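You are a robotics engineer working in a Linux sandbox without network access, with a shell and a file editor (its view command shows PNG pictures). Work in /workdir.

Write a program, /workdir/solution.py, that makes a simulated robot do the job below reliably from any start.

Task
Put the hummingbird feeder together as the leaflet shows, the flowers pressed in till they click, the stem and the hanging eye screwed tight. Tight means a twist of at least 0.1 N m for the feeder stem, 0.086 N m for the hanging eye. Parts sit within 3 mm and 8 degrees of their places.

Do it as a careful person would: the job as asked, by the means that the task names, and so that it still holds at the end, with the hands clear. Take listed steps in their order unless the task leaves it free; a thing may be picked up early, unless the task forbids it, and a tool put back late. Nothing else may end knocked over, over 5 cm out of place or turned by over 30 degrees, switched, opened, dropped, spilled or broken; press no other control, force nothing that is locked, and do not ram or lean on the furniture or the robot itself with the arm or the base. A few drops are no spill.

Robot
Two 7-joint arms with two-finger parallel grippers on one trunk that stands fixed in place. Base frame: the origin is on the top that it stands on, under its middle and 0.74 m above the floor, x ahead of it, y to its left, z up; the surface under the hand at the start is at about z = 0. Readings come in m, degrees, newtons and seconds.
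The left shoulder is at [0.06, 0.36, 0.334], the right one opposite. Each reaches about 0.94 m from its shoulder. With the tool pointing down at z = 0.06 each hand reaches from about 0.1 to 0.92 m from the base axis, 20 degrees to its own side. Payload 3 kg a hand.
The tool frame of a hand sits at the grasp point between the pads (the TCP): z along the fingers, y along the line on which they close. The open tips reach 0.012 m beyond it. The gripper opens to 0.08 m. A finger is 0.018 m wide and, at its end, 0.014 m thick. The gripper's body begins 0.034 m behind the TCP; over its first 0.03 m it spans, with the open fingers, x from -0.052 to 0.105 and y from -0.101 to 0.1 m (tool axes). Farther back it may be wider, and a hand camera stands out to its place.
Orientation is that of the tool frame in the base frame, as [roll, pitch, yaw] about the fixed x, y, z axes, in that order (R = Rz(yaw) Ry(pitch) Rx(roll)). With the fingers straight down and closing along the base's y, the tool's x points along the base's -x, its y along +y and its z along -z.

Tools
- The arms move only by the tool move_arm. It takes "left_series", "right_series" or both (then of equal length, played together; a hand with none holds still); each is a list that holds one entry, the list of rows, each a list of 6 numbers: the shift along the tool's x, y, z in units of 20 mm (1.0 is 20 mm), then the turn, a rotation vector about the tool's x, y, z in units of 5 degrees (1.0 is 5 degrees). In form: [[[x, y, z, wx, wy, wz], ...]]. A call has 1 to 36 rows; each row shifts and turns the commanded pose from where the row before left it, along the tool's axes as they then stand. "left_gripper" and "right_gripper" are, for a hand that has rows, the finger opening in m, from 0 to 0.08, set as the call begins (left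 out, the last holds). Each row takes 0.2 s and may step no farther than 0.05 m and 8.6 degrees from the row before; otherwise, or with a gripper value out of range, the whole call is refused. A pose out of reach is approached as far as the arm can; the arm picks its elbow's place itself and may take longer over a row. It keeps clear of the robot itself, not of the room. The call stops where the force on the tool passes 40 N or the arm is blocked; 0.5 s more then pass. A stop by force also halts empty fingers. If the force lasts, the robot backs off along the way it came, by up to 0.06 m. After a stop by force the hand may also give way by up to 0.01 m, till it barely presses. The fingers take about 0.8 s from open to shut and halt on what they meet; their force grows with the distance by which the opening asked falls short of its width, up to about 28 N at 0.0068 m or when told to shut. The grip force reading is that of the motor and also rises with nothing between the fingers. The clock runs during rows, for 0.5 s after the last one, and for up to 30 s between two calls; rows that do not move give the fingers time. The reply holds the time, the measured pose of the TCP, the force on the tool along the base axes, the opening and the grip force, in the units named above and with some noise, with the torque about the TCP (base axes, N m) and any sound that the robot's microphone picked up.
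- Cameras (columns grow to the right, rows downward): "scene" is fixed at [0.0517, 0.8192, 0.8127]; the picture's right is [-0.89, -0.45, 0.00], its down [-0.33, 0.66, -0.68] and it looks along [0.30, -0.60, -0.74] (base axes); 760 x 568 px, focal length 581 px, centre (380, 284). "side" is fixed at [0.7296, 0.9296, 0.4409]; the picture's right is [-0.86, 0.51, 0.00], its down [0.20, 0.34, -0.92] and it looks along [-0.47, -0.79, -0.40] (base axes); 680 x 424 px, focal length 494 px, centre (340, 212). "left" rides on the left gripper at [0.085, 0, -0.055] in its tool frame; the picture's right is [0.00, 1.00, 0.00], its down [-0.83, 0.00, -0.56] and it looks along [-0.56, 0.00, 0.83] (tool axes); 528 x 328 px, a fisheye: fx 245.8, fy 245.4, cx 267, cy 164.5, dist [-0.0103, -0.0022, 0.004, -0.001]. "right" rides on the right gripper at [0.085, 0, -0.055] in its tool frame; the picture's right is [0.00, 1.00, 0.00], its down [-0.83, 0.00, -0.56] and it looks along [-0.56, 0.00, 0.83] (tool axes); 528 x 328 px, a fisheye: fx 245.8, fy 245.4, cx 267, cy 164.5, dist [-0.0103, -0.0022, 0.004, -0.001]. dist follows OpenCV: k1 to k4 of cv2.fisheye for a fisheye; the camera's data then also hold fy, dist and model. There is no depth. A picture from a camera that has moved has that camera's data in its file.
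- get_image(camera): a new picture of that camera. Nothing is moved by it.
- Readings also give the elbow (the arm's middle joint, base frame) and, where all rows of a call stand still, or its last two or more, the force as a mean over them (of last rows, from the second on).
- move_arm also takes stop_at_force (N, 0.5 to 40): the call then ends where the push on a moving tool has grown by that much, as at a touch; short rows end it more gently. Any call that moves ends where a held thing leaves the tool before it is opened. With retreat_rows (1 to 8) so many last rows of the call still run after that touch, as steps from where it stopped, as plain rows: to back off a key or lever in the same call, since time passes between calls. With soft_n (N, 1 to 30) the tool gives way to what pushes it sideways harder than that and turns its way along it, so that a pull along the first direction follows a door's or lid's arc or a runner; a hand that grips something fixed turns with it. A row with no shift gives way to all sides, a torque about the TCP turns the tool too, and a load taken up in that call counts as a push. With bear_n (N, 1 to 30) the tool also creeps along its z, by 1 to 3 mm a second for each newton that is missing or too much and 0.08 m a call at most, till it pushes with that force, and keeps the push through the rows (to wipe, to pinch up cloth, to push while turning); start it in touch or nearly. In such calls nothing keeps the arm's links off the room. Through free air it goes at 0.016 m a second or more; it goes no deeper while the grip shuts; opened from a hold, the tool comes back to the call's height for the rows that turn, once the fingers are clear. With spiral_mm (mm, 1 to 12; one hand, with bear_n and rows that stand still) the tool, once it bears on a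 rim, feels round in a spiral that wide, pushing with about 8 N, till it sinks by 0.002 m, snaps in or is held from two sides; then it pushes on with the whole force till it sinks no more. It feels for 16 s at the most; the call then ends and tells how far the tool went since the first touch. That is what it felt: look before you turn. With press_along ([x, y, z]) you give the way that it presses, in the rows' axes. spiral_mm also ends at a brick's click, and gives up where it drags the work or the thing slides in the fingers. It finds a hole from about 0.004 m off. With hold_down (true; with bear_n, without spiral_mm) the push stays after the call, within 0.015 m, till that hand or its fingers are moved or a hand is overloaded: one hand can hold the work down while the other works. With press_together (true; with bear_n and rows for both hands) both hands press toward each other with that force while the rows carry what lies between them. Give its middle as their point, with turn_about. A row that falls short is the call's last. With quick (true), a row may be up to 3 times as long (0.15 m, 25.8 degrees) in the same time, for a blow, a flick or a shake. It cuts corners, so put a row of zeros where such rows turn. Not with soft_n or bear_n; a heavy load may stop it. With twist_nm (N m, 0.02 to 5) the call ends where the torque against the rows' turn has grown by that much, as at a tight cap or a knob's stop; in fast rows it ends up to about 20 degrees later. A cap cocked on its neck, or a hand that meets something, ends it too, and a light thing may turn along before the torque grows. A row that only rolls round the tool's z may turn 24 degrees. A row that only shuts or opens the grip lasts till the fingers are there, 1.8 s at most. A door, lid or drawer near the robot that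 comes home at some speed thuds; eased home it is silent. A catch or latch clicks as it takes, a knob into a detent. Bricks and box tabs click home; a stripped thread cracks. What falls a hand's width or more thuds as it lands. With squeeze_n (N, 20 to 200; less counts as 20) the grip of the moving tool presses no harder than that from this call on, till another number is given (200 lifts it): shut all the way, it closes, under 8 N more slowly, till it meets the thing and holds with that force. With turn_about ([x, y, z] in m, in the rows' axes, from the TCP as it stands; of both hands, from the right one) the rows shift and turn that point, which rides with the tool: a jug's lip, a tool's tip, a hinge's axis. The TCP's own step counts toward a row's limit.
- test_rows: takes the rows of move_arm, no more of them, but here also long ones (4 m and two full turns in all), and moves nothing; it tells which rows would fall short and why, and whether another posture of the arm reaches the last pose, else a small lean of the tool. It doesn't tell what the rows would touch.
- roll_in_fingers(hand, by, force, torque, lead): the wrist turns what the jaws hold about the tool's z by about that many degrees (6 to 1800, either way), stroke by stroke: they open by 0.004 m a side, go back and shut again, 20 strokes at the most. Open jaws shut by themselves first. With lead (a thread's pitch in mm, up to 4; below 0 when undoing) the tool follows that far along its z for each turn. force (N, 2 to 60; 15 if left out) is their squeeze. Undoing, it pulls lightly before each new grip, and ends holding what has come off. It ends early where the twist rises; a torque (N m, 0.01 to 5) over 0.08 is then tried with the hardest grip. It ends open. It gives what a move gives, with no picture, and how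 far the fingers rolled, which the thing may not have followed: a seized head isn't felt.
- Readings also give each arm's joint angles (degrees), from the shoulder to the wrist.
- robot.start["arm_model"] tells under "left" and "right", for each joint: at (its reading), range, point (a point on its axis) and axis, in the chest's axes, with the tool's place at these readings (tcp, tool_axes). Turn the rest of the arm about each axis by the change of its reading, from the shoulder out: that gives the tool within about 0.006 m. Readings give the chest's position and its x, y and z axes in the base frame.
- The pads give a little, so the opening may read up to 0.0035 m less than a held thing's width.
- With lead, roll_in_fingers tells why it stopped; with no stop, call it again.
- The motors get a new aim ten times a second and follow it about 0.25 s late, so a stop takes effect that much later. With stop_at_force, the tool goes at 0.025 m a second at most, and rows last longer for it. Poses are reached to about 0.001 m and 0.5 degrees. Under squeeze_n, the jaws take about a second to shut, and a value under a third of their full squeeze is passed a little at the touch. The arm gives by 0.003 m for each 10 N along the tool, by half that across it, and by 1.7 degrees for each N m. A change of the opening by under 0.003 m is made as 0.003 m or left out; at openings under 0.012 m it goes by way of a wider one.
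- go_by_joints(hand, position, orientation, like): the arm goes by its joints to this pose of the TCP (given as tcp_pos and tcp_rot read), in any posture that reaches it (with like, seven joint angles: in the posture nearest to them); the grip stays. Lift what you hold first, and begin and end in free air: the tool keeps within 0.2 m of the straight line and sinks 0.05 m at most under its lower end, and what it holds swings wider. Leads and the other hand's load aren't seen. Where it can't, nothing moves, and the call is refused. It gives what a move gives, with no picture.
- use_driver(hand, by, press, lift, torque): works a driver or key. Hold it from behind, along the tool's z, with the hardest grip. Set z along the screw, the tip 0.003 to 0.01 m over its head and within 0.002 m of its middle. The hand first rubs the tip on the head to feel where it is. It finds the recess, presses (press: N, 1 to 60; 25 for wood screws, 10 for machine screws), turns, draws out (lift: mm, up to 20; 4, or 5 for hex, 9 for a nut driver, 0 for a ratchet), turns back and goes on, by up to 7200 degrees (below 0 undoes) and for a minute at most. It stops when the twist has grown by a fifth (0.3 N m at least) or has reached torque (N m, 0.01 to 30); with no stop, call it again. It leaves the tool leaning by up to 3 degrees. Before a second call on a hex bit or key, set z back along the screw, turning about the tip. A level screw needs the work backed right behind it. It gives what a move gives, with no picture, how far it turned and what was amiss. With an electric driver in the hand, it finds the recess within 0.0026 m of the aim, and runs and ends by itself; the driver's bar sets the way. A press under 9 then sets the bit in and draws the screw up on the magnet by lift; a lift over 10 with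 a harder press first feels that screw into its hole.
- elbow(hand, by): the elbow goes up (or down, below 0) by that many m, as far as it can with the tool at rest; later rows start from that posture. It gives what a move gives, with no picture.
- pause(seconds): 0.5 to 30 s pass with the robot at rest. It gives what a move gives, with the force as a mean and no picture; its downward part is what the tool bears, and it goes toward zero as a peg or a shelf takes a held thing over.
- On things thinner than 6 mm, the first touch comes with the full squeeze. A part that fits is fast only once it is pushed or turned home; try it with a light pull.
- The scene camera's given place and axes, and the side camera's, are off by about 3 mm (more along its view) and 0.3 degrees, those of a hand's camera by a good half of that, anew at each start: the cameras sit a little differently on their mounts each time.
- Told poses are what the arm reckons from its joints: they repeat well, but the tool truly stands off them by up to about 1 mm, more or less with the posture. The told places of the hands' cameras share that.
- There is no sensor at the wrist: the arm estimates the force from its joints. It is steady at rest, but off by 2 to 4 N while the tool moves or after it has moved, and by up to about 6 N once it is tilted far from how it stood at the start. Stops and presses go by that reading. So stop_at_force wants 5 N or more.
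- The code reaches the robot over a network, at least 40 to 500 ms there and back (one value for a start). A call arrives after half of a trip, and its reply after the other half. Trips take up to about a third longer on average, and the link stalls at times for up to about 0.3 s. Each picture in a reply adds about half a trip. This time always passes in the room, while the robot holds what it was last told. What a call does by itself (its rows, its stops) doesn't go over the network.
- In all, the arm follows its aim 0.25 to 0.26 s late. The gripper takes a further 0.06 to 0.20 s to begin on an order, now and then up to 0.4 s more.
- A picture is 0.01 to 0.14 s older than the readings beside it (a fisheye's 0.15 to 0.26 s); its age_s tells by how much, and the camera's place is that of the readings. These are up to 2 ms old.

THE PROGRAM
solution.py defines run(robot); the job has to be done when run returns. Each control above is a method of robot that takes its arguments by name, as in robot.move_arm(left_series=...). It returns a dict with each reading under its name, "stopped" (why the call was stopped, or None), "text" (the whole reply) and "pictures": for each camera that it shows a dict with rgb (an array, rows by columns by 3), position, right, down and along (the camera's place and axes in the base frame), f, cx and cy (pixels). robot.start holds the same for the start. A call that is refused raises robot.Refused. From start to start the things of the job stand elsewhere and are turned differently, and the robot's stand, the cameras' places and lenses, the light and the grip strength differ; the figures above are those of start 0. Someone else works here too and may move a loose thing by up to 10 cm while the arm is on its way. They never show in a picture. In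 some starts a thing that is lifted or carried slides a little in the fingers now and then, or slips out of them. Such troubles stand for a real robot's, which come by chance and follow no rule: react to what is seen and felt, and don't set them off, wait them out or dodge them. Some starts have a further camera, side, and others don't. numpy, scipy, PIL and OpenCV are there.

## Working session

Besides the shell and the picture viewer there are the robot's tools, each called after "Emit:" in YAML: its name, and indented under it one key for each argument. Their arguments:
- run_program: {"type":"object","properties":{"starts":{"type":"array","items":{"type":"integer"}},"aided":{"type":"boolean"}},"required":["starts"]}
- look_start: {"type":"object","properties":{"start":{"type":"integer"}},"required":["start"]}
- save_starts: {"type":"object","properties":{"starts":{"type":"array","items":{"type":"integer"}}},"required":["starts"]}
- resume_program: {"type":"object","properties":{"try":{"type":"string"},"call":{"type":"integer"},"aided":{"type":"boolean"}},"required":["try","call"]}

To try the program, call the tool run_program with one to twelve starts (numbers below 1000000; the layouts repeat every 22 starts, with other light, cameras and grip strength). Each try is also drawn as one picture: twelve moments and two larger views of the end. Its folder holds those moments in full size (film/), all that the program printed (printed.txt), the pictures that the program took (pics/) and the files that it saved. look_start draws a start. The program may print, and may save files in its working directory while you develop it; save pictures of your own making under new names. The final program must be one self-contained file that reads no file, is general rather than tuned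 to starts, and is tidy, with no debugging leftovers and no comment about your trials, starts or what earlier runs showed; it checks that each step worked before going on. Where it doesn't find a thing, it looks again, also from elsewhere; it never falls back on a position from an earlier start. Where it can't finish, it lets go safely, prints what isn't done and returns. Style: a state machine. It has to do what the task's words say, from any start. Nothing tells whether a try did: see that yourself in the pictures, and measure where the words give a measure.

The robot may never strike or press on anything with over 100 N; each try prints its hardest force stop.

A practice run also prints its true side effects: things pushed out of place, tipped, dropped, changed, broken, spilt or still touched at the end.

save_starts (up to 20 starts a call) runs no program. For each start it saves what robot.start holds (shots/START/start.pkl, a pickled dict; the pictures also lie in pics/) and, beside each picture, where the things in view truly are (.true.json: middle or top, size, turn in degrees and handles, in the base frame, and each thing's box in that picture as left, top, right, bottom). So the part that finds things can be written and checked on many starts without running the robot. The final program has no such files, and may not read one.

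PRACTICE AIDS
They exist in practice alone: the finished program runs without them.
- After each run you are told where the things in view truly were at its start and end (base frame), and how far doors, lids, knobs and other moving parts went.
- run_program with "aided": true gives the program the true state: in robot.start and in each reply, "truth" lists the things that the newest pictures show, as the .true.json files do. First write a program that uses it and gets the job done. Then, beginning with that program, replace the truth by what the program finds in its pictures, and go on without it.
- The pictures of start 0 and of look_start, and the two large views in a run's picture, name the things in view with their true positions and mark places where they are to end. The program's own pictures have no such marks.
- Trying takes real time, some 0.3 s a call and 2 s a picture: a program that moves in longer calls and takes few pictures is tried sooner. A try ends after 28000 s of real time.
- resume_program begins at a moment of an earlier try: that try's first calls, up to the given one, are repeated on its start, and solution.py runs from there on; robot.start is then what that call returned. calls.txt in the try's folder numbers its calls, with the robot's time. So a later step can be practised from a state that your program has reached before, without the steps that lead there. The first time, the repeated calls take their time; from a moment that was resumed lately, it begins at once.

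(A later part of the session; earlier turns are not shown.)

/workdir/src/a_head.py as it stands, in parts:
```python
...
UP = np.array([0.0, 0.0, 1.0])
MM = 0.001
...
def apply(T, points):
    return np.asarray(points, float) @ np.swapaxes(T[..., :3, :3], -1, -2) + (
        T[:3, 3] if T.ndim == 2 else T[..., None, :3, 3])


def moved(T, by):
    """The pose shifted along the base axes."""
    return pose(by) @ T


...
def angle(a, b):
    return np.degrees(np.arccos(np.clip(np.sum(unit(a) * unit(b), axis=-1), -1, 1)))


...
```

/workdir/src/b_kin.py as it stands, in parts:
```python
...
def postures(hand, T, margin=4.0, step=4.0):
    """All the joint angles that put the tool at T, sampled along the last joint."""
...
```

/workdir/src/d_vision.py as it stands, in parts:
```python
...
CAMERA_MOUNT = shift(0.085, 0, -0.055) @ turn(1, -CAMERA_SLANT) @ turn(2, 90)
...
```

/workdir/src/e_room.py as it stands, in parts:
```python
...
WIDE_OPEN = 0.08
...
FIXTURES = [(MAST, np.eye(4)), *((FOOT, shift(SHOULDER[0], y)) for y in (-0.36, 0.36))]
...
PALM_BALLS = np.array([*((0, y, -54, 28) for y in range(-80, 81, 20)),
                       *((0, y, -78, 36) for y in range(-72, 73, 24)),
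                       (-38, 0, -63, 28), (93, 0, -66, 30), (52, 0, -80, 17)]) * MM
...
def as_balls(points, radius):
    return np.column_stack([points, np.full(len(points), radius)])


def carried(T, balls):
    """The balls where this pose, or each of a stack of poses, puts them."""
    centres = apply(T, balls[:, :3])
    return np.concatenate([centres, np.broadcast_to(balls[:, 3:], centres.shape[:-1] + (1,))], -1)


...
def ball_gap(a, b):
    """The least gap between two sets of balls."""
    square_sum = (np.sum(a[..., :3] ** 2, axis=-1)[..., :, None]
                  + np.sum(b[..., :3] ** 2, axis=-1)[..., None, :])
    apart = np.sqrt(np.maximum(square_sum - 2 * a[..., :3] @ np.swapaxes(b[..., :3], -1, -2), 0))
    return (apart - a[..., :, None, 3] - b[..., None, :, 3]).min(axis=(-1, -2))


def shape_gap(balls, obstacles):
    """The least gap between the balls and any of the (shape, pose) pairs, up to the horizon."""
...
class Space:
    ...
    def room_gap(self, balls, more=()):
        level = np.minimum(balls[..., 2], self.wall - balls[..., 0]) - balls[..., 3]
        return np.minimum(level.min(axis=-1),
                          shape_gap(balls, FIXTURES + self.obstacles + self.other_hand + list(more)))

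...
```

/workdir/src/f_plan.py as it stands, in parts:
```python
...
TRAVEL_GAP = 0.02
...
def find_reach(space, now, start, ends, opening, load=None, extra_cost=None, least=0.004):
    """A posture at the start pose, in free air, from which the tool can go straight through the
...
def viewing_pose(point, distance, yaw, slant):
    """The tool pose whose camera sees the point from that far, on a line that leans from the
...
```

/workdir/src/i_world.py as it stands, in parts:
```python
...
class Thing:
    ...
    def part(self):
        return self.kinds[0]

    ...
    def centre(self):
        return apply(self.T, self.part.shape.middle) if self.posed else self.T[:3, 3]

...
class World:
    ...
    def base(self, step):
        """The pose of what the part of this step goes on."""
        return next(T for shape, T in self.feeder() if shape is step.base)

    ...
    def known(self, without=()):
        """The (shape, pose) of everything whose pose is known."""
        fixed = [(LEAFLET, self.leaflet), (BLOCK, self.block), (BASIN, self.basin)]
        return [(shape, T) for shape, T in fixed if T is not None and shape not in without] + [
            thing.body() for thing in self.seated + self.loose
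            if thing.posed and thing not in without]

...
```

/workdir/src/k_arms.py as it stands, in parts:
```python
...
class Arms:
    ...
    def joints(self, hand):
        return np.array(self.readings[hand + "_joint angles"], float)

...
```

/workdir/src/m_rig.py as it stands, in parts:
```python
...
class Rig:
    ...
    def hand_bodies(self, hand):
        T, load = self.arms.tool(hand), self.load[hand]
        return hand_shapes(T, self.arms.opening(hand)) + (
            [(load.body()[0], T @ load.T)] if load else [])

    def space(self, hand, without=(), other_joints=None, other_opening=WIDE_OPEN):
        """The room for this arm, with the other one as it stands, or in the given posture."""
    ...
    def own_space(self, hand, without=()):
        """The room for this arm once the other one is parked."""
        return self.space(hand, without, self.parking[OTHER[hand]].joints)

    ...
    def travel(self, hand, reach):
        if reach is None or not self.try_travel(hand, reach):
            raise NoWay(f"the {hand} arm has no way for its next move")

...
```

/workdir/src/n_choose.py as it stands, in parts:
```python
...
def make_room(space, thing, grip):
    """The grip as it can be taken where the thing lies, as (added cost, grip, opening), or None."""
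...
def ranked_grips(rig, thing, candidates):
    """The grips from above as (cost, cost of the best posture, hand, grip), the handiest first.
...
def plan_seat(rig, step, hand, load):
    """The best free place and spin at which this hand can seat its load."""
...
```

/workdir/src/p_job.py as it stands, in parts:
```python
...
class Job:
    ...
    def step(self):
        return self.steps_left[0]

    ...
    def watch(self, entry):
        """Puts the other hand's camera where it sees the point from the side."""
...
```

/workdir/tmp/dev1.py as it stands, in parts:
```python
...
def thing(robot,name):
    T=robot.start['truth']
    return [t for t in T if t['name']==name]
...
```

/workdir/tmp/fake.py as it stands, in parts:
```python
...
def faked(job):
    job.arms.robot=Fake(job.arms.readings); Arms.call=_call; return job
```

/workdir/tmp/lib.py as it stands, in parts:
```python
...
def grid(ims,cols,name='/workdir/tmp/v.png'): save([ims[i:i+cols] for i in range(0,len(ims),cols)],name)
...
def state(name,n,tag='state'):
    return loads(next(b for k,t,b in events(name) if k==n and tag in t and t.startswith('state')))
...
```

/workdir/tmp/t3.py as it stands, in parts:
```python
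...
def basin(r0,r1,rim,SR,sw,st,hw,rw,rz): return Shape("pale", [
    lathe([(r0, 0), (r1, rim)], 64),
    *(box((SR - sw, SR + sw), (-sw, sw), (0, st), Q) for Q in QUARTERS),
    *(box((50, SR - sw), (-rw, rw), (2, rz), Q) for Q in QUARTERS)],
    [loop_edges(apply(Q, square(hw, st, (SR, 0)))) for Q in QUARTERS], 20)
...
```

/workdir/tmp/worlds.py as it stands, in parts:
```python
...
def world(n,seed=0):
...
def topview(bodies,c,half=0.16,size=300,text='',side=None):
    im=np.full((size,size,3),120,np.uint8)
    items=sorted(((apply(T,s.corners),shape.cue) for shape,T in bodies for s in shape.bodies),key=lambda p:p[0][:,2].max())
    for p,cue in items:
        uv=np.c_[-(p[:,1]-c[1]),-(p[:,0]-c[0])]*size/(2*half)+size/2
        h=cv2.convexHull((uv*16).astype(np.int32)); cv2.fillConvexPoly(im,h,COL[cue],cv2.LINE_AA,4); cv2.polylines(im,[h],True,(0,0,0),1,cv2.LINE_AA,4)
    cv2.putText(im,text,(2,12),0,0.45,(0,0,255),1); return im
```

View /workdir/tmp/v.png

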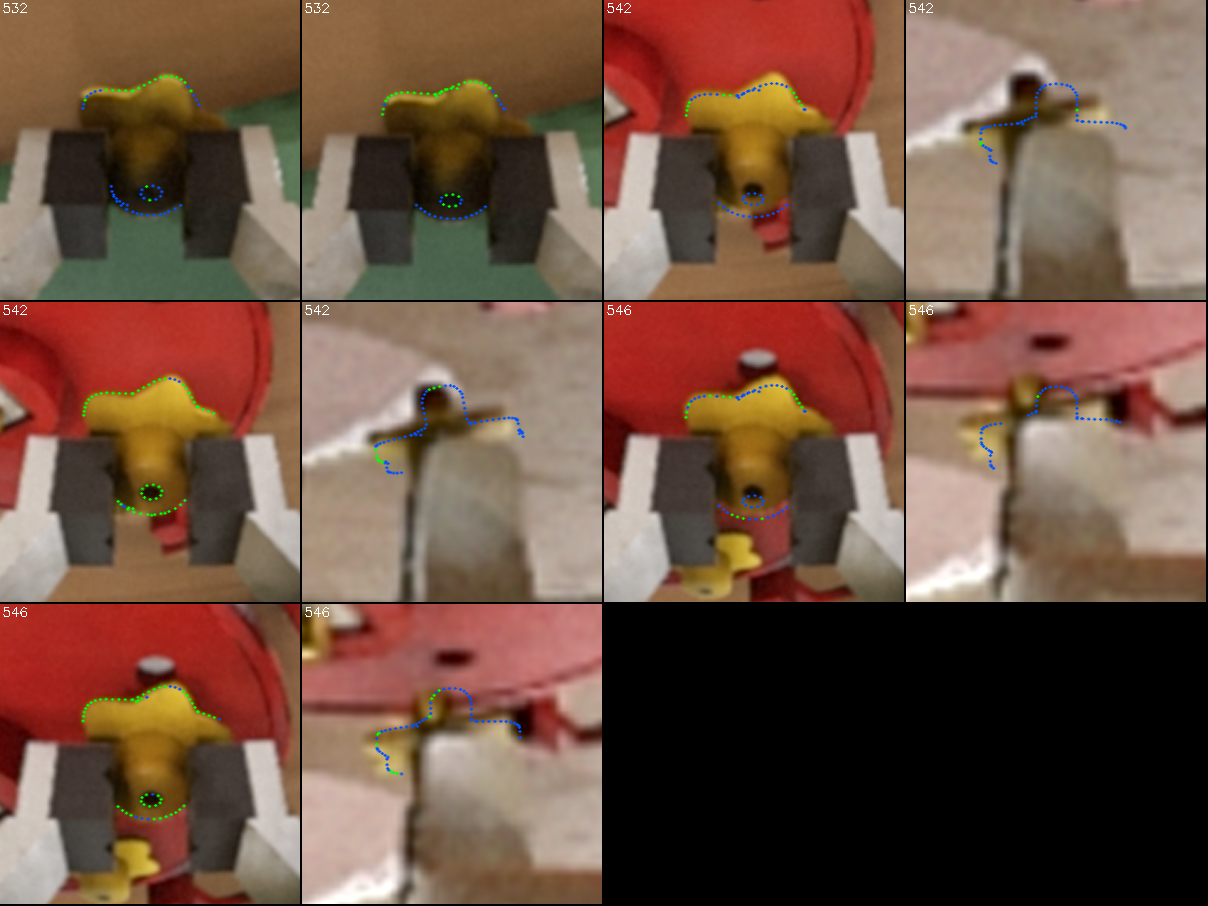

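```bash
cd /workdir; cat src/e_room.py; ls -t tmp/*.py | head -20; ls runs/028_start4; cat runs/028_start4/printed.txt | head -40
```

```text
# --------------------------------------------------------------------------------------------
# The room: what stands where, and how much space the robot has
# --------------------------------------------------------------------------------------------

WIDE_OPEN = 0.08
HORIZON = 0.05

FOOT = Shape("pale", [Solid([(x, s * y, z) for s in (-1, 1) for x, y, z in (
    (72, 30, 0), (50, 62, 0), (0, 85, 0), (-110, 97, 0), (-155, 70, 0), (-155, 70, 15),
    (-110, 97, 15), (-110, 60, 85), (72, 25, 60), (40, 60, 60), (0, 75, 60), (55, 22, 142),
    (22, 55, 142), (-22, 55, 142), (-55, 22, 142))])], spacing=50)
MAST = Shape("dark", [lathe([(52, 0), (52, 48)], 12), box((-90, 55), (-35, 35), (48, 105)),
                      Solid(np.concatenate([circle(20, 100, 8), circle(20, 900, 8, (-148, 0))]))],
             spacing=50)
FIXTURES = [(MAST, np.eye(4)), *((FOOT, shift(SHOULDER[0], y)) for y in (-0.36, 0.36))]

# Balls (x, y, z, radius in mm) that cover each link of the right arm, in the link's frame.
LINK_BALLS = [
    [(0, 0, -170, 60), (0, 0, -120, 62), (0, -30, -55, 62), (0, -70, 0, 62), (0, -20, 0, 62)],
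    [(0, 0, 30, 62), (0, 0, 70, 62), (0, -60, 30, 60), (0, -120, 0, 62), (0, -170, 0, 62)],
    [(0, 0, -100, 62), (20, 10, -50, 58), (82, 60, 0, 56), (82, 20, 0, 56)],
    [(0, 0, 20, 56), (0, 0, 60, 56), (-45, 30, 30, 56), (-82, 60, 0, 58), (-82, 100, 0, 60)],
    [(0, 0, -220, 60), (0, 50, -180, 50), (0, 80, -140, 36), (0, 85, -105, 36), (0, 88, -65, 38),
     (0, 72, 0, 58), (0, 45, 0, 58)],
    [(0, 0, 0, 52), (45, 0, 0, 50), (88, 30, 0, 52), (88, -10, 0, 50)],
    [(0, 0, 70, 50), (0, 58, 82, 32), (0, -58, 82, 32)]]
BALL_LINK = np.repeat(np.arange(7), [len(balls) for balls in LINK_BALLS])
ARM_BALLS = {"right": np.concatenate(LINK_BALLS) * MM}
ARM_BALLS["left"] = ARM_BALLS["right"] @ MIRROR

PALM_BODY = Shape("pale", [Solid([(s * x, t * y, z) for s in (-1, 1) for t in (-1, 1) for x, y, z in
                                  ((20, 98, -34), (23, 102, -40), (31, 102, -100))])], spacing=50)
PALM = Shape("pale", [
    *PALM_BODY.solids, box((-54, -25), (-17, 17), (-82, -44)), box((75, 112), (-17, 17), (-85, -47)),
    Solid([(x, y, z) for y in (-8, 8) for x, z in ((28, -98), (28, -80), (80, -78), (80, -60))]),
    lathe([(45, -150), (45, -100)], 12)], spacing=9)
PALM_BALLS = np.array([*((0, y, -54, 28) for y in range(-80, 81, 20)),
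                       *((0, y, -78, 36) for y in range(-72, 73, 24)),
                       (-38, 0, -63, 28), (93, 0, -66, 30), (52, 0, -80, 17)]) * MM
FINGER = Shape("dark", [
    box((-9, 9), (0, 14), (-7, 12)),
    Solid([(x, y, z) for x in (-10, 10) for y, z in ((3, -7), (16, -7), (3, -34), (27, -34))])],
    spacing=3.5)
FINGER_SHADOW = Shape("dark", [Solid([(x, y, z) for x in (-11, 12) for y, z in (
    (-0.3, -36), (-0.3, 12.5), (15, 12.5), (29, -36))])], spacing=50)
FINGER_BALLS = np.array([(0, 7, 2, 14), (0, 13, -20, 18)]) * MM

# The robot itself keeps these balls of a hand this far from the axes of its shoulders.
GUARDED_BALLS = np.array([(0, -74, -52, 34), (0, 74, -52, 34), (86, 0, -71, 29), (0, 0, -64, 58),
                          (0, -24, -2, 22), (0, 24, -2, 22)]) * MM
SHOULDER_BERTH = 0.102


def finger_poses(opening):
    return [turn(2, a) @ shift(y=opening / 2) for a in (0, 180)]


def hand_shapes(T, opening):
    return [(PALM, T), *((FINGER, T @ F) for F in finger_poses(opening))]


def as_balls(points, radius):
    return np.column_stack([points, np.full(len(points), radius)])


def carried(T, balls):
    """The balls where this pose, or each of a stack of poses, puts them."""
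    centres = apply(T, balls[:, :3])
    return np.concatenate([centres, np.broadcast_to(balls[:, 3:], centres.shape[:-1] + (1,))], -1)


@lru_cache
def hand_skin(opening):
    """Points all over the hand; those of the palm carry a margin."""
    return np.concatenate([as_balls(PALM.cloud, 3 * MM),
                           *(as_balls(apply(F, FINGER.cloud), 0) for F in finger_poses(opening))])


def robot_balls(hand, joints, opening, load=None):
    """The balls of the arm, and those of the hand with its load (shape, pose in the tool)."""
    frames = link_frames(hand, joints)
    arm = [carried(frames[..., link, :, :], ARM_BALLS[hand][BALL_LINK == link])
           for link in range(7)]
    balls = [PALM_BALLS, *(carried(F, FINGER_BALLS) for F in finger_poses(opening))]
    if load:
        balls.append(as_balls(apply(load[1], thinned(load[0].cloud, 0.02)), 8 * MM))
    return np.concatenate(arm, axis=-2), carried(frames[..., 7, :, :], np.concatenate(balls))


def ball_gap(a, b):
    """The least gap between two sets of balls."""
    square_sum = (np.sum(a[..., :3] ** 2, axis=-1)[..., :, None]
                  + np.sum(b[..., :3] ** 2, axis=-1)[..., None, :])
    apart = np.sqrt(np.maximum(square_sum - 2 * a[..., :3] @ np.swapaxes(b[..., :3], -1, -2), 0))
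    return (apart - a[..., :, None, 3] - b[..., None, :, 3]).min(axis=(-1, -2))


def shape_gap(balls, obstacles):
    """The least gap between the balls and any of the (shape, pose) pairs, up to the horizon."""
    centres, radii = balls[..., :3].reshape(-1, 3), balls[..., 3].reshape(-1)
    gap = np.full(len(radii), HORIZON)
    low, high = centres.min(axis=0), centres.max(axis=0)
    reach = HORIZON + radii.max()
    for shape, T in obstacles:
        corners = apply(T, shape.corners)
        start, end = corners.min(axis=0) - reach, corners.max(axis=0) + reach
        if (start < high).all() and (end > low).all():
            near = np.flatnonzero(((centres > start) & (centres < end)).all(axis=1))
            if len(near):
                gap[near] = np.minimum(
                    gap[near], shape.distance(apply(inv(T), centres[near])) - radii[near])
    return gap.reshape(balls.shape[:-1]).min(axis=-1)


def shoulder_gap(T):
    """How much nearer to a shoulder's axis the robot would let the tool come."""
    x, y, z, radius = np.moveaxis(carried(T, GUARDED_BALLS), -1, 0)
    offsets = [x - SHOULDER[0], np.abs(y) + SHOULDER[1], np.maximum(z - 0.25, 0)]
    return (np.linalg.norm(offsets, axis=0) - radius).min(axis=-1) - SHOULDER_BERTH


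class Space:
    """The obstacles that one arm has to keep clear of."""

    def __init__(self, hand, obstacles, wall, other_arm, other_hand):
        self.hand, self.obstacles, self.wall = hand, list(obstacles), wall
        self.other_arm, self.other_hand = other_arm, list(other_hand)

    def room_gap(self, balls, more=()):
        level = np.minimum(balls[..., 2], self.wall - balls[..., 0]) - balls[..., 3]
        return np.minimum(level.min(axis=-1),
                          shape_gap(balls, FIXTURES + self.obstacles + self.other_hand + list(more)))

    def hand_gap(self, poses, opening, more=()):
        """The space round the hand itself, to about a millimetre."""
        return self.room_gap(carried(np.asarray(poses), hand_skin(opening)), more)

    def arm_gap(self, joints, opening, load=None, whole=True):
        """The space round the arm, roughly; unless whole, the hand may come close to things."""
        arm, hand = robot_balls(self.hand, joints, opening, load)
        moving, forearm = arm[..., BALL_LINK >= 2, :], arm[..., BALL_LINK >= 4, :]
        both = np.concatenate([moving, hand], axis=-2)
        return np.min([self.room_gap(both) if whole else self.room_gap(moving) - 0.01,
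                       ball_gap(both, self.other_arm) - 0.01,
                       ball_gap(hand, arm[..., BALL_LINK <= 4, :]),
                       ball_gap(forearm, arm[..., BALL_LINK <= 1, :]) + 0.008,
                       shoulder_gap(tool_pose(self.hand, joints)) + 0.004], axis=0)

    def crowding(self, joints):
        """A cost for postures that bring the arm near the other one."""
        arm, hand = robot_balls(self.hand, joints, WIDE_OPEN)
        return 12 * np.maximum(0.12 - ball_gap(np.concatenate([arm, hand], axis=-2),
                                               self.other_arm), 0)
tmp/t34.py
tmp/t33.py
tmp/t32.py
tmp/t31.py
tmp/t30.py
tmp/t21.py
tmp/worlds.py
tmp/ed.py
tmp/ref.py
tmp/pr2.py
tmp/pr.py
tmp/x7.py
tmp/oor.py
tmp/z_dev.py
tmp/t40.py
tmp/x6.py
tmp/x5.py
tmp/lib.py
tmp/t22.py
tmp/t28.py
calls.txt
film
film.png
pics
printed.txt
probe.pkl
solution.py
('otherfoot', 'left', 0, 0.02, -150, 0) left hand would fall short: row 3 (row 3: the arm would meet the robot's body; short by 0.124 m and 0.0 degrees; no clear posture reaches the last pose from here)
('otherfoot', 'left', 0, 0.02, 90, 25) left hand would fall short: row 1, 2, 3 (row 1: joint 7 at its end (1 is at the shoulder); short by 0.053 m and 12.0 degrees; no clear posture reaches the last pose from here)
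('otherfoot', 'left', 45, 0.02, -30, 50) left hand would fall short: row 3 (row 3: the arm would meet the robot's body; short by 0.098 m and 0.0 degrees; no clear posture reaches the last pose from here)
('otherfoot', 'left', 80, 0.02, -120, 0) left hand would fall short: row 2, 3 (row 2: the arm would meet the robot's body; short by 0.004 m and 0.0 degrees; no clear posture reaches the last pose from here)
('otherfoot', 'left', 80, 0.02, 120, 25) left hand would fall short: row 3 (row 3: the arm would meet the other arm; short by 0.135 m and 0.0 degrees; no clear posture reaches the last pose from here)
('mast', 'left', 0, 0.02, 0, 50) left hand would fall short: row 3 (row 3: the arm would meet the robot's body; short by 0.012 m and 0.0 degrees; no clear posture reaches the last pose from here)
('mast', 'left', -45, 0.02, -90, 0) left hand would fall short: row 3 (row 3: the arm would meet the robot's body; short by 0.107 m and 0.0 degrees; no clear posture reaches the last pose from here)
('mast', 'left', -45, 0.02, 150, 25) left hand would fall short: row 1, 2, 3 (row 1: the arm would meet the other arm; short by 0.082 m and 28.0 degrees; no clear posture reaches the last pose from here)
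```

```bash
cd /workdir; cat tmp/x7.py; cat tmp/pr2.py | head -30; cat tmp/worlds.py tmp/t20.py; sed -n 84,125p src/g_parts.py
```

```text
def run(robot):
    import pickle
    rig=Rig(robot); arms=rig.arms; out=[]
    for h in HANDS: arms.line(h, moved(arms.tool(h), UP*0.06))
    rig.park('right')
    def test(h,poses):
        rows=[]
        for A,B in zip([arms.aim[h]]+poses,poses):
            D=inv(A)@B; rows.append([*(D[:3,3]/0.02),*(np.degrees(rotvec(D[:3,:3]))/5)])
        try: r=robot.test_rows(**{h+'_series':[np.round(rows,5).tolist()]})
        except robot.Refused as e: return 'REF '+str(e)
        return r['text']
    def probe(h,centre,dirs,zs,tag):
        for d,z,yaw,lean in product(dirs,zs,range(-150,181,30),(0,25,50)):
            R=turn(2,d)@turn(1,lean)@turn(2,yaw)@DOWN
            u=turn(2,d)[:3,0]
            far=moved(R,np.array([*centre,z])+u*0.27); near=moved(R,np.array([*centre,z])+u*0.03)
            out.append((tag,h,d,z,yaw,lean,far,near,{k:arms.joints(k) for k in HANDS},test(h,[moved(far,UP*0.15),far,near])))
    arms.line('left',pose((0.4,0.0,0.3),DOWN[:3,:3]))
    probe('left',(0.06,-0.36),(0,45,80),(0.02,),'otherfoot')
    probe('left',(0.0,0.0),(0,-45),(0.02,),'mast')
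    probe('left',(0.06,0.36),(0,-60),(0.02,),'ownfoot')
    pickle.dump(out,open('probe.pkl','wb'))
    for o in out[:200:25]: print(o[:6],o[-1][:400])
exec(open('tmp/lib.py').read())
from scipy.optimize import least_squares
P=[p for p in pickle.load(open('tmp/probe_pts.pkl','rb')) if p[2]=='b' and p[0]!='mast']
P=[p for p in P if np.linalg.norm(p[3][:2,3]-(0.06,-0.36 if p[0]=='otherfoot' else 0.36))<0.225]
def gap(x,p):
    L,zp,rp,xc,zc,rc,zl,rl,zf,rf,z0,ox,yf=x
    B=np.array([(0,L,zp,rp),(0,-L,zp,rp),(0,L/2,zp,rp),(0,-L/2,zp,rp),(xc,0,zc,rc),(0,0,zl,rl),(0,yf,zf,rf),(0,-yf,zf,rf)])*MM
    b=carried(p[3],B); c=np.array([0.06+ox*MM,-0.36 if p[0]=='otherfoot' else 0.36])
    d=np.hypot(np.linalg.norm(b[:,:2]-c,axis=1),np.maximum(z0*MM-b[:,2],0))-b[:,3]
    return d/MM-100
x0=np.array([80,-54,28,93,-66,21,-100,58,-5,15,30,0,45.])
r=least_squares(lambda x:np.r_[[gap(x,p).min() for p in P],0.03*(x-x0)],x0,loss='soft_l1')
print(r.x.round(1)); res=np.array([gap(r.x,p).min() for p in P]); print(len(P),res.std(),np.percentile(res,[0,5,50,95,100]))
for p,e in zip(P,res):
    if abs(e)>4: print(p[0],p[5:],round(e,1),np.argmin(gap(r.x,p)))
KIND=dict(perch=PERCHES,flower=FLOWERS,eye=EYES,cover=COVERS,guard=GUARDS,bead=BEADS,moat=MOATS,stem=STEMS)
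BB=dict(perch=(13.4,0,17.9),flower=(0,0,12),eye=(0,0,19.3),cover=(0,0,11),guard=(0,0,24),bead=(0,0,9),moat=(0,0,15),stem=(0,0,75))
def truths(n):
    T={}
    for m in (n,n+22):
        for f in glob.glob(f'/workdir/shots/{m}/pics/*.true.json'):
            for t in json.load(open(f))['things']:
                if not any(u['name']==t['name'] and np.linalg.norm(np.subtract(u['centre'],t['centre']))<0.01 for u in T.values()): T[len(T)]=t
    return list(T.values())
def world(n,seed=0):
    w=World(); rs=np.random.default_rng(seed); ts=truths(n); by={t['name'].split()[-1]:t for t in ts}
    flat=lambda t:pose([*t['centre'][:2],0])@turn(2,t['yaw'])
    w.basin=flat(by['basin']); w.block=flat(by['stem'])@shift(0.037,-0.073)@turn(2,90)
    if 'leaflet' in by: w.leaflet=flat(by['leaflet'])@turn(2,90)@shift(-0.0965)
    else: w.leaflet=pose([0.67-0.0965+(0.09 if n==14 else 0),by['stem']['centre'][1]+0.23,0])
    ys=[t['centre'][1] for t in ts if t['name'].split()[-1] in KIND]; mid=(min(ys)+max(ys))/2; w.ends=(min(mid-0.64,-0.46),max(mid+0.64,0.45))
    for t in ts:
        k=t['name'].split()[-1]; a=t['tilt']
        if k not in KIND: continue
        R=np.eye(4)
        if k=='perch': R=turn(1,36) if a==36 else turn(1,-25)@turn(0,90) if a==90 else turn(1,23)@turn(0,180) if a==157 else turn(1,-a)
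        if k=='eye': R=turn(0,90)
        c=np.array(t['centre'])
        if k=='flower' and a>4:
            R=turn(2,rs.uniform(0,360))@turn(1,a)
            if a<90:
                u=(inv(w.block)@[*c,1])[:2]; d=np.abs(u)-(0.1,0.14); v=np.zeros(3); v[np.argmax(d)]=-np.sign(u[np.argmax(d)]); R=turn(2,heading(w.block[:3,:3]@v)-t['yaw'])@turn(1,a)
        T=pose(c)@turn(2,t['yaw'])@R@pose(-np.array(BB[k])*MM)
        w.loose.append(Thing((KIND[k],),w.rested(KIND[k],T)))
    return w
def job_for(n,seed=0):
    j=faked(state('010_start4',25,'choose')); j.world=j.rig.world=world(n,seed); j.rig.shunned={h:[] for h in HANDS}; j.rig.failed_grips=[]; j.arms.clicks=0
    for h in HANDS: j.arms.robot.q[h]=j.rig.parking[h].joints.copy()
    j.arms.pause(); j.arms.aim={h:j.arms.tool(h) for h in HANDS}
    return j
COL=dict(red=(220,40,40),yellow=(240,220,40),brass=(190,140,40),teal=(40,180,200),green=(40,140,70),pale=(215,215,215),dark=(70,70,70))
def topview(bodies,c,half=0.16,size=300,text='',side=None):
    im=np.full((size,size,3),120,np.uint8)
    items=sorted(((apply(T,s.corners),shape.cue) for shape,T in bodies for s in shape.bodies),key=lambda p:p[0][:,2].max())
    for p,cue in items:
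        uv=np.c_[-(p[:,1]-c[1]),-(p[:,0]-c[0])]*size/(2*half)+size/2
        h=cv2.convexHull((uv*16).astype(np.int32)); cv2.fillConvexPoly(im,h,COL[cue],cv2.LINE_AA,4); cv2.polylines(im,[h],True,(0,0,0),1,cv2.LINE_AA,4)
    cv2.putText(im,text,(2,12),0,0.45,(0,0,255),1); return im
exec(open('tmp/lib.py').read()); exec(open('tmp/worlds.py').read())
def seat(j,th,place=None):
    st=j.step; w=j.world; w.loose.remove(th); th.T=w.base(st)@w.free_places(st)[0]; w.seated.append(th)
for n in map(int,sys.argv[1:]):
    j=job_for(n); w=j.world; out=[]; t0=time.time()
    while j.steps_left:
        ths=[t for t in w.loose if t.part is j.step.part]
        if not ths: out.append('missing '+j.step.part.name); w.loose.append(Thing((j.step.part,),np.eye(4))); seat(j,w.loose[-1]); continue
        th=min(ths,key=lambda t:np.linalg.norm(t.centre-w.basin[:3,3])); t=time.time(); p=plan_fetch(j.rig,j.step,th); t=time.time()-t
        tag='%s(%.2f,%.2f t%.0f)'%(th.part.name.split()[-1],*th.centre[:2],angle(th.T[:3,2],UP))
        if p is None: out.append(tag+' NONE')
        elif p.onward is not plan_seat or p.cost>5 or t>8: out.append(tag+' %s %s %.1f %.0fs'%(p.onward.__name__[5:9],p.hand[0],p.cost,t))
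        seat(j,th)
    print(n,'; '.join(out),'| %.0fs'%(time.time()-t0),flush=True)
    *grips(shift(z=GUARD_DOME), 29.8, ALL_ROUND, (-48, 48), fitting=True, back=2),
    *grips(shift(z=GUARD_DOME), 29.8, ALL_ROUND, (-24, 0, 24), 1.0, True, 2)],
    most_tilt=0, slide=38)

BEADS = Part("bead", BEAD, 0, [
    *(grip for at in (np.eye(4), shift(z=BEAD_TOP) @ FLIP) for grip in grips(
        at, 24.8, COARSE_ROUND, (-20, 0, 20), fitting=at[2, 2] > 0, back=2)),
    *grips(shift(z=BEAD_TOP / 2), 24.8, COARSE_ROUND, (-90, -60, 60, 90), 0.3),
    *grips(shift(z=BEAD_TOP / 2) @ turn(0, 90), 18, (0,), COARSE_ROUND, 0.3)],
    twists=orientations(0, 12, 90), slide=20)

MOATS = Part("ant moat", MOAT, 0, [
    *grips(np.eye(4), 51.6, ALL_ROUND, range(-30, 31, 15), fitting=True, back=6),
    *grips(shift(z=MOAT_RIM) @ FLIP, 51.2, COARSE_ROUND, (-30, 0, 30), 0.1, back=10),
    *grips(shift(z=14), 51.4, COARSE_ROUND, (-120, -90, -60, 60, 90, 120), 0.2)], slide=5)

EYES = Part("hanging eye", EYE, 180, [
    *grips(shift(z=EYE_NUT), 4.2, BOTH_WAYS, (0,), fitting=True, back=2.5),
    *grips(shift(z=EYE_NUT) @ FLIP, 24, COARSE_ROUND, range(-120, 121, 15), back=0.5),
    *grips(shift(z=EYE_RING_Z + 3), 4.2, BOTH_WAYS, (-90, -60, -30, 30, 60, 90), 0.5)])


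class Thread:
    """How many turns a part takes, the grips to run it down with, and those to tighten it with.
    The pads slip at about the squeeze times half the width that they hold, and that has to be
    well over the twist that counts as tight: 0.3 N m at the stem's collar and at the eye's nut."""

    def __init__(self, turns, running, firm):
        self.degrees, self.running, self.firm = 360.0 * turns, running, firm


PITCH, SQUEEZE = 0.9 * MM, 28
EYE_NUT_GRIPS = grips(shift(z=EYE_NUT - 0.5), 24, COARSE_ROUND, (0,), spare=0)
EYE_THREAD = Thread(6, EYE_NUT_GRIPS, EYE_NUT_GRIPS)
STEM_THREAD = Thread(4, grips(shift(z=STEM_TOP - 22), 5.8, COARSE_ROUND, (0,), spare=0),
                     grips(shift(z=STEM_COLLAR - 1.6), 21.4, ALL_ROUND, (50, 60), spare=0))


class Step:
    """A step of the leaflet: the part goes to each of the places, given in the frame of the base.
    It may be spun by these turns. Depth above its seat it first could touch, and entered above
    it, it can no longer fall off (all in mm)."""
```

```bash
cd /workdir; export OMP_NUM_THREADS=1 OPENBLAS_NUM_THREADS=1; (python tmp/t20.py 0 10 11 5 > tmp/a.txt &  python tmp/t20.py 12 13 14 19 1 > tmp/b.txt; wait); cat tmp/a.txt tmp/b.txt; python - <<'E'
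exec(open('tmp/lib.py').read()); exec(open('tmp/worlds.py').read())
ims=[]
for n in (0,12,10,11,14,13,5,19):
    w=world(n); ims.append(topview(w.known()+FIXTURES,(0.3,-0.25),0.36,330,str(n)))
    print(n,[(t.part.name[-5:],round(1000*np.linalg.norm(t.centre[:2]-(0.06,-0.36))),round(1000*np.linalg.norm(apply(t.T,t.part.shape.cloud)[:,:2]-(0.06,-0.36),axis=1).max()),round(angle(t.T[:3,2],UP))) for t in w.loose if np.linalg.norm(t.centre[:2]-(0.06,-0.36))<0.18])
grid(ims,4)
E
```

```text
0 perch(0.48,-0.13 t36) NONE; perch(0.34,-0.37 t90) meet l 8.7 2s; perch(0.41,-0.38 t36) seat r 5.6 0s; flower(0.18,-0.18 t180) meet l 8.2 7s; flower(0.17,-0.32 t0) NONE; eye(0.56,0.46 t90) meet l 7.1 0s | 19s
10 perch(0.53,-0.19 t36) layi l 4.4 1s; perch(0.19,-0.46 t36) NONE; perch(0.25,-0.55 t36) layi r 6.3 2s; flower(0.19,-0.37 t0) NONE; eye(0.47,0.00 t90) meet r 7.2 1s | 15s
11 perch(0.47,-0.42 t36) layi r 4.2 1s; perch(0.56,-0.49 t36) layi r 3.6 0s; flower(0.21,-0.59 t123) layi r 9.4 10s; stem(0.41,-0.47 t0) NONE; eye(0.43,0.24 t90) meet r 7.8 0s | 27s
5 perch(0.50,-0.10 t36) layi r 4.5 1s; perch(0.24,-0.37 t36) layi r 18.1 1s; eye(0.22,0.42 t90) layi l 8.2 1s | 14s
12 perch(0.18,-0.38 t36) NONE; perch(0.47,-0.51 t90) meet r 7.6 2s; perch(0.12,-0.46 t36) NONE; flower(0.22,-0.55 t52) layi r 8.1 3s; eye(0.42,0.17 t90) meet r 6.9 0s | 15s
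13 perch(0.52,-0.19 t36) layi l 4.5 1s; perch(0.50,-0.28 t90) meet r 7.9 2s; perch(0.32,-0.45 t90) layi r 7.2 9s; flower(0.47,-0.44 t123) meet r 7.9 9s; eye(0.57,0.27 t90) layi l 7.2 1s | 30s
14 perch(0.40,-0.60 t157) meet r 6.7 2s; flower(0.58,-0.53 t123) meet r 7.0 9s; eye(0.19,0.32 t90) layi r 9.7 1s | 19s
19 perch(0.10,-0.20 t36) layi l 5.8 1s; perch(0.19,-0.44 t36) layi r 6.9 0s; flower(0.46,-0.13 t123) meet l 6.8 9s; eye(0.39,0.48 t90) meet l 6.4 1s | 18s
1 perch(0.53,-0.06 t36) layi r 4.4 1s; bead(0.63,0.60 t0) seat l 2.6 10s; eye(0.45,0.53 t90) meet l 8.4 0s | 21s
0 [('lower', 117, 132, 0)]
12 [('perch', 118, 137, 36), ('perch', 125, 155, 36)]
10 [('perch', 170, 190, 36), ('lower', 134, 150, 0)]
11 []
14 []
13 [('lower', 143, 157, 0)]
5 [('perch', 179, 208, 36)]
19 [('perch', 166, 186, 36), ('perch', 148, 165, 36), ('lower', 168, 183, 0)]
```

View /workdir/tmp/v.png

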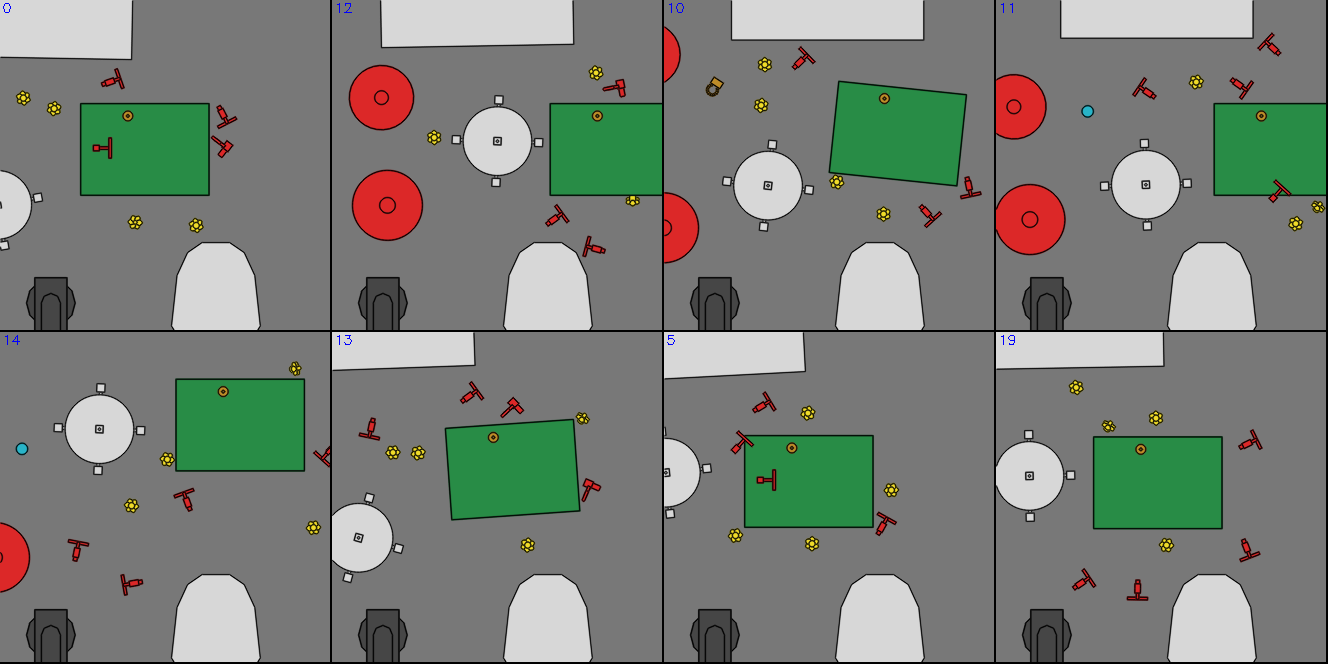

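```bash
cd /workdir/runs; grep "^\[\(31[0-9]\|32[0-9]\|33[0-9]\) " 029_start2/log.txt | cut -c1-170; grep "^\(32[3-9]\|33[0-2]\) " 029_start2/moves.txt | cut -c1-160; grep "SETBACK" 029_start2/log.txt | cut -c1-120 | head -8; echo; grep "^\[\(19[0-9]\|2[0-6][0-9]\) " 029_start15/log.txt | cut -c1-190
```

```text
[318 429s] INSPECT -> FETCH ('feeding flower', array([ 0.48, -0.32,  0.01]), 'tilt 0') cpu 1
[323 439s]   fit | FLOWER d[0.07 0.03 0.13] r[ 1.19  1.21 -0.18] sup[0.97 0.98 0.89] n[113 118 104]
[329 446s]   fit | FLOWER d[-0.59 -0.22  0.13] r[-0.05  0.06  0.48] sup[0.91] n[52]
[329 446s]   fit | FLOWER d[-1.15 -0.45  0.69] r[-1.68  1.22 -0.03] sup[0.93] n[53]
[329 446s] FETCH -> ALIGN right cpu 1
[331 449s] ALIGN SETBACK the feeding flower has left the fingers 
[335 455s] RECOVER -> SURVEY  cpu 0
324 move_arm right {'right_gripper': 0.0294} [ 483.4 -320.9   57.2] F [0.7 0.8 0.4] M [0.05 0.09 0.27] gap 29.3 0.1  {'stops so far': '1, the hardest at 40 N'}
325 move_arm right {'stop_at_force': 10} [ 477.5 -321.2   27.2] F [ 0.3 -0.2  1.6] M [0.12 0.   0.11] gap 29.3 0.0  {'stops so far': '1, the hardest at 40 N'}
326 move_arm right {'squeeze_n': 200, 'right_gripper': 0.0} [ 477.5 -321.2   27.3] F [ 0.4 -0.2  1.9] M [ 0.13 -0.01  0.1 ] gap 12.6 44.2  {'stops so far': '1, 
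327 move_arm right {} [ 477.3 -321.2   97.5] F [ 0.6  0.  -2.1] M [0.01 0.23 0.  ] gap 12.6 44.4  {'stops so far': '1, the hardest at 40 N'}
328 pause  {'seconds': 0.5}  {'stops so far': '1, the hardest at 40 N'}
330 go_by_joints right {} [ 477.3 -322.1  276.4] F [ 1.  -0.1 -2.4] M [ 0.07  0.25 -0.09] gap 12.6 43.6  {'stops so far': '1, the hardest at 40 N'}
331 go_by_joints right {} [ 473.2 -245.7  244.1] F [ 1.6  0.8 -0.6] M [0.03 0.16 0.16] gap 0.0 32.1 stopped (right hand): the held thing left the tool; the comm
332 move_arm right {} [ 473.2 -247.3  245.1] F [ 1.6  1.  -1.6] M [-0.05  0.25  0.03] gap 0.0 31.6  {'stops so far': '1, the hardest at 40 N'}
[331 449s] ALIGN SETBACK the feeding flower has left the fingers 
[433 610s] FETCH SETBACK the fingers missed the feeding flower 
[482 686s] CHOOSE SETBACK no feeding flower is to be seen 
[527 763s] FETCH SETBACK there is no room to take the feeding flower 
[571 832s] FETCH SETBACK there is no room to take the feeding flower 
[617 904s] FETCH SETBACK there is no room to take the feeding flower 
[663 976s] FETCH SETBACK there is no room to take the feeding flower 
[712 1060s] FETCH SETBACK there is no room to take the feeding flower 

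[194 279s] INSPECT -> FETCH ('feeder cover', array([0.26, 0.44, 0.01]), 'tilt 0') cpu 1
[198 288s]   fit | COVER d[-0.38 -0.05 -0.08] r[-0.09 -0.11  0.01] sup[0.99 0.99 0.99] n[302 304 307]
[204 296s]   fit | COVER d[ 0.33 -0.87  0.  ] r[ 0.02  0.13 -0.05] sup[0.69] n[142]
[204 296s]   fit | COVER d[ 0.37 -0.9  -0.  ] r[ 0.05  0.21 -0.1 ] sup[0.69] n[141]
[204 296s] FETCH -> ALIGN left cpu 2
[209 302s]   fit | COVER d[-0.82 -0.46  0.01] r[ 0.14 -0.06 -0.03] sup[0.79] n[162]
[209 302s]   fit | COVER d[-0.05  0.02  0.01] r[ 0.02 -0.09  0.  ] sup[0.79] n[162]
[209 302s]   fit | COVER d[-0.82 -0.46  0.01] r[ 0.13 -0.06 -0.03] sup[0.79] n[162] | BASIN d[0. 0. 0.] r[0. 0. 0.] sup[0.] n[0]
[209 302s] ALIGN SETBACK the feeder cover and its place cannot be made out 
[210 303s] RECOVER -> SURVEY  cpu 0
[211 306s] SURVEY SETBACK the arms find no place to look from 
[212 308s] RECOVER -> SURVEY  cpu 0
[219 316s] SURVEY -> CHOOSE  cpu 0
[219 316s] CHOOSE -> ALIGN  cpu 0
[225 326s]   fit | COVER d[-0.75 -0.41 -0.04] r[ 0.12  0.02 -0.01] sup[0.78] n[159]
[225 326s]   fit | COVER d[ 0.05  0.04 -0.08] r[0.   0.06 0.02] sup[0.78] n[159]
[225 326s]   fit | COVER d[-0.75 -0.41 -0.04] r[ 0.12  0.02 -0.01] sup[0.78] n[159] | BASIN d[0. 0. 0.] r[0. 0. 0.] sup[0.] n[0]
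[225 326s] ALIGN SETBACK the feeder cover and its place cannot be made out 
[226 327s] RECOVER -> SURVEY  cpu 0
[231 336s] SURVEY SETBACK the arms find no place to look from 
[236 342s] RECOVER -> SURVEY  cpu 0
[242 349s] SURVEY -> CHOOSE  cpu 1
[242 349s] CHOOSE -> PUT_DOWN  cpu 0
[250 362s] PUT_DOWN -> INSPECT  cpu 0
[256 373s] INSPECT -> FETCH ('feeder cover', array([0.23, 0.5 , 0.01]), 'tilt 0') cpu 8
[256 373s] FETCH SETBACK there is no room to take the feeder cover 
[260 387s] RECOVER -> SURVEY  cpu 0
```

```bash
cd /workdir; export OMP_NUM_THREADS=1 OPENBLAS_NUM_THREADS=1; cat > tmp/t35.py <<'E'
exec(open('tmp/lib.py').read()); exec(open('tmp/worlds.py').read())
j=faked(state('029_start15',204,'align')); rig=j.rig
j.seating=plan_seat(rig,j.step,j.hand,j.load); rig.travel(j.hand,j.seating.reach)
print(j.hand,j.arms.joints(j.hand).round(),j.world.basin[:3,3])
_v=Rig.viewpoint
def vp(self,*a,**k):
    r=_v(self,*a,**k); print('view',r and (r.cost,r.joints.round())); return r
Rig.viewpoint=vp
entry=moved(j.world.base(j.step)@j.seating.place,UP*(j.step.depth+3*MM))[:3,3]
j.watch(entry); print(j.watching)
ims=[topview(j.world.known()+FIXTURES+rig.hand_bodies(j.hand),(0.3,0.1),0.45,450)]
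j=faked(state('029_start15',256,'fetch')); print(j.thing.T[:3,3]); ims.append(topview(j.world.known()+FIXTURES,(0.3,0.1),0.45,450))
for c,p,h,g in ranked_grips(j.rig,j.thing,j.thing.part.grips)[:6]: print(round(c,2),round(p,2),h,make_room(j.rig.own_space(h,[j.thing]),j.thing,g) is not None)
grid(ims,2)
E
python tmp/t35.py
```

```text
left [  6.   6.  32. 147. -19.  67.  -9.] [ 0.33  0.2  -0.  ]
view None
False
[0.23 0.5  0.  ]
0.43 0.23 left False
0.43 0.24 left False
0.43 0.25 left False
0.43 0.29 left False
0.43 0.3 right False
0.43 0.32 left False
```

View /workdir/tmp/v.png

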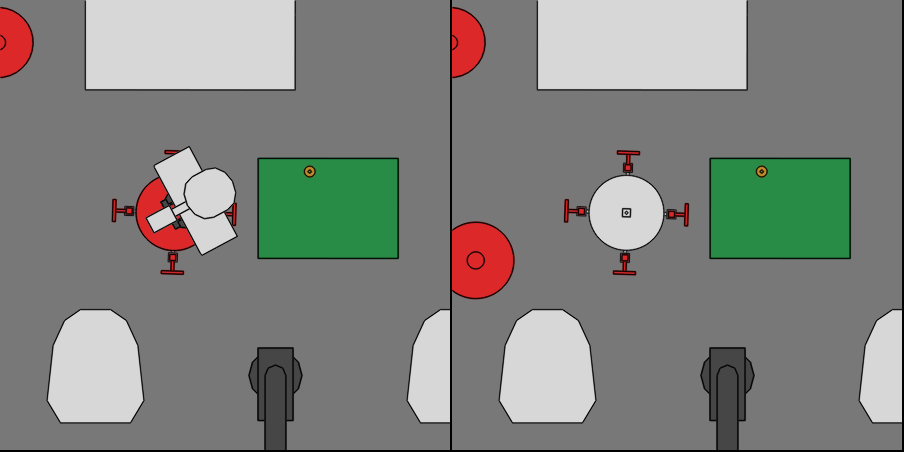

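```bash
cd /workdir; export OMP_NUM_THREADS=1 OPENBLAS_NUM_THREADS=1; cat > tmp/t35.py <<'E'
exec(open('tmp/lib.py').read()); exec(open('tmp/worlds.py').read())
j=faked(state('029_start15',204,'align')); rig=j.rig
j.seating=plan_seat(rig,j.step,j.hand,j.load); rig.travel(j.hand,j.seating.reach)
def find_view(space, now, point, choices, screens, penalty=None, extra_cost=None):
    for distance, slant, cost in choices+[(0.36,72,1),(0.3,78,1),(0.3,45,1)]:
        s=''
        for yaw in range(0, 360, 20):
            T = viewing_pose(point, distance, yaw, slant); eye = apply(T, CAMERA_MOUNT[:3, 3])
            sight = as_balls(np.linspace(eye, point, 50), 0.0)
            if shape_gap(sight, FIXTURES + screens)<0: s+='s'
            elif ball_gap(sight, space.other_arm)<0: s+='a'
            elif space.room_gap(carried(T, PALM_BALLS)) < TRAVEL_GAP: s+='p'
            elif not len(postures(space.hand,T)): s+='-'
            elif not find_reach(space, now, T, [], WIDE_OPEN, None, extra_cost, least=0.015): s+='r'
            else: s+='O'
        print(distance,slant,s)
entry=moved(j.world.base(j.step)@j.seating.place,UP*(j.step.depth+3*MM))[:3,3]
j.watch(entry)
j=faked(state('029_start15',256,'fetch')); print(j.thing.T.round(4), [(t.part.name,t.posed,t.centre.round(3)) for t in j.world.loose])
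E
python tmp/t35.py
```

```text
0.19 68 psppppsppssspppppp
0.22 68 psppppsppssspppppp
0.26 70 rsppppspppss----pp
0.22 55 ssssspspsssssppppp
0.26 55 ssssspspsssssppppp
0.31 65 rsssrpsprsss----ar
0.36 72 rsOOOOsOppp-----aa
0.3 78 prpOppppppp----pss
0.3 45 rsssssssssssrrrrrr
[[ 0.99 -0.13  0.    0.23]
 [ 0.13  0.99  0.    0.5 ]
 [ 0.    0.    1.    0.  ]
 [ 0.    0.    0.    1.  ]] [('rain guard', True, array([0.67, 0.56, 0.04])), ('feeder stem', True, array([ 0.41, -0.07,  0.05])), ('feeding flower', False, array([0.34, 0.05, 0.01])), ('feeding flower', False, array([ 0.21, -0.25,  0.01])), ('feeding flower', False, array([0.53, 0.29, 0.01])), ('feeding flower', False, array([ 0.18, -0.14,  0.01])), ('feeding flower', False, array([ 0.22, -0.  ,  0.01])), ('bead', False, array([0.4 , 0.53, 0.01])), ('ant moat', False, array([0.33, 0.64, 0.01])), ('feeder cover', True, array([0.23, 0.5 , 0.01])), ('perch', False, array([0.22, 0.47, 0.01])), ('perch', False, array([0.25, 0.53, 0.01])), ('perch', False, array([0.19, 0.52, 0.01])), ('perch', False, array([0.28, 0.48, 0.01])), ('perch', False, array([0.18, 0.47, 0.01])), ('perch', False, array([0.21, 0.56, 0.01])), ('perch', False, array([0.26, 0.44, 0.01])), ('perch', False, array([0.29, 0.53, 0.01])), ('perch', False, array([0.2 , 0.43, 0.01])), ('perch', False, array([0.23, 0.5 , 0.01])), ('perch', False, array([0.26, 0.57, 0.01]))]
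```

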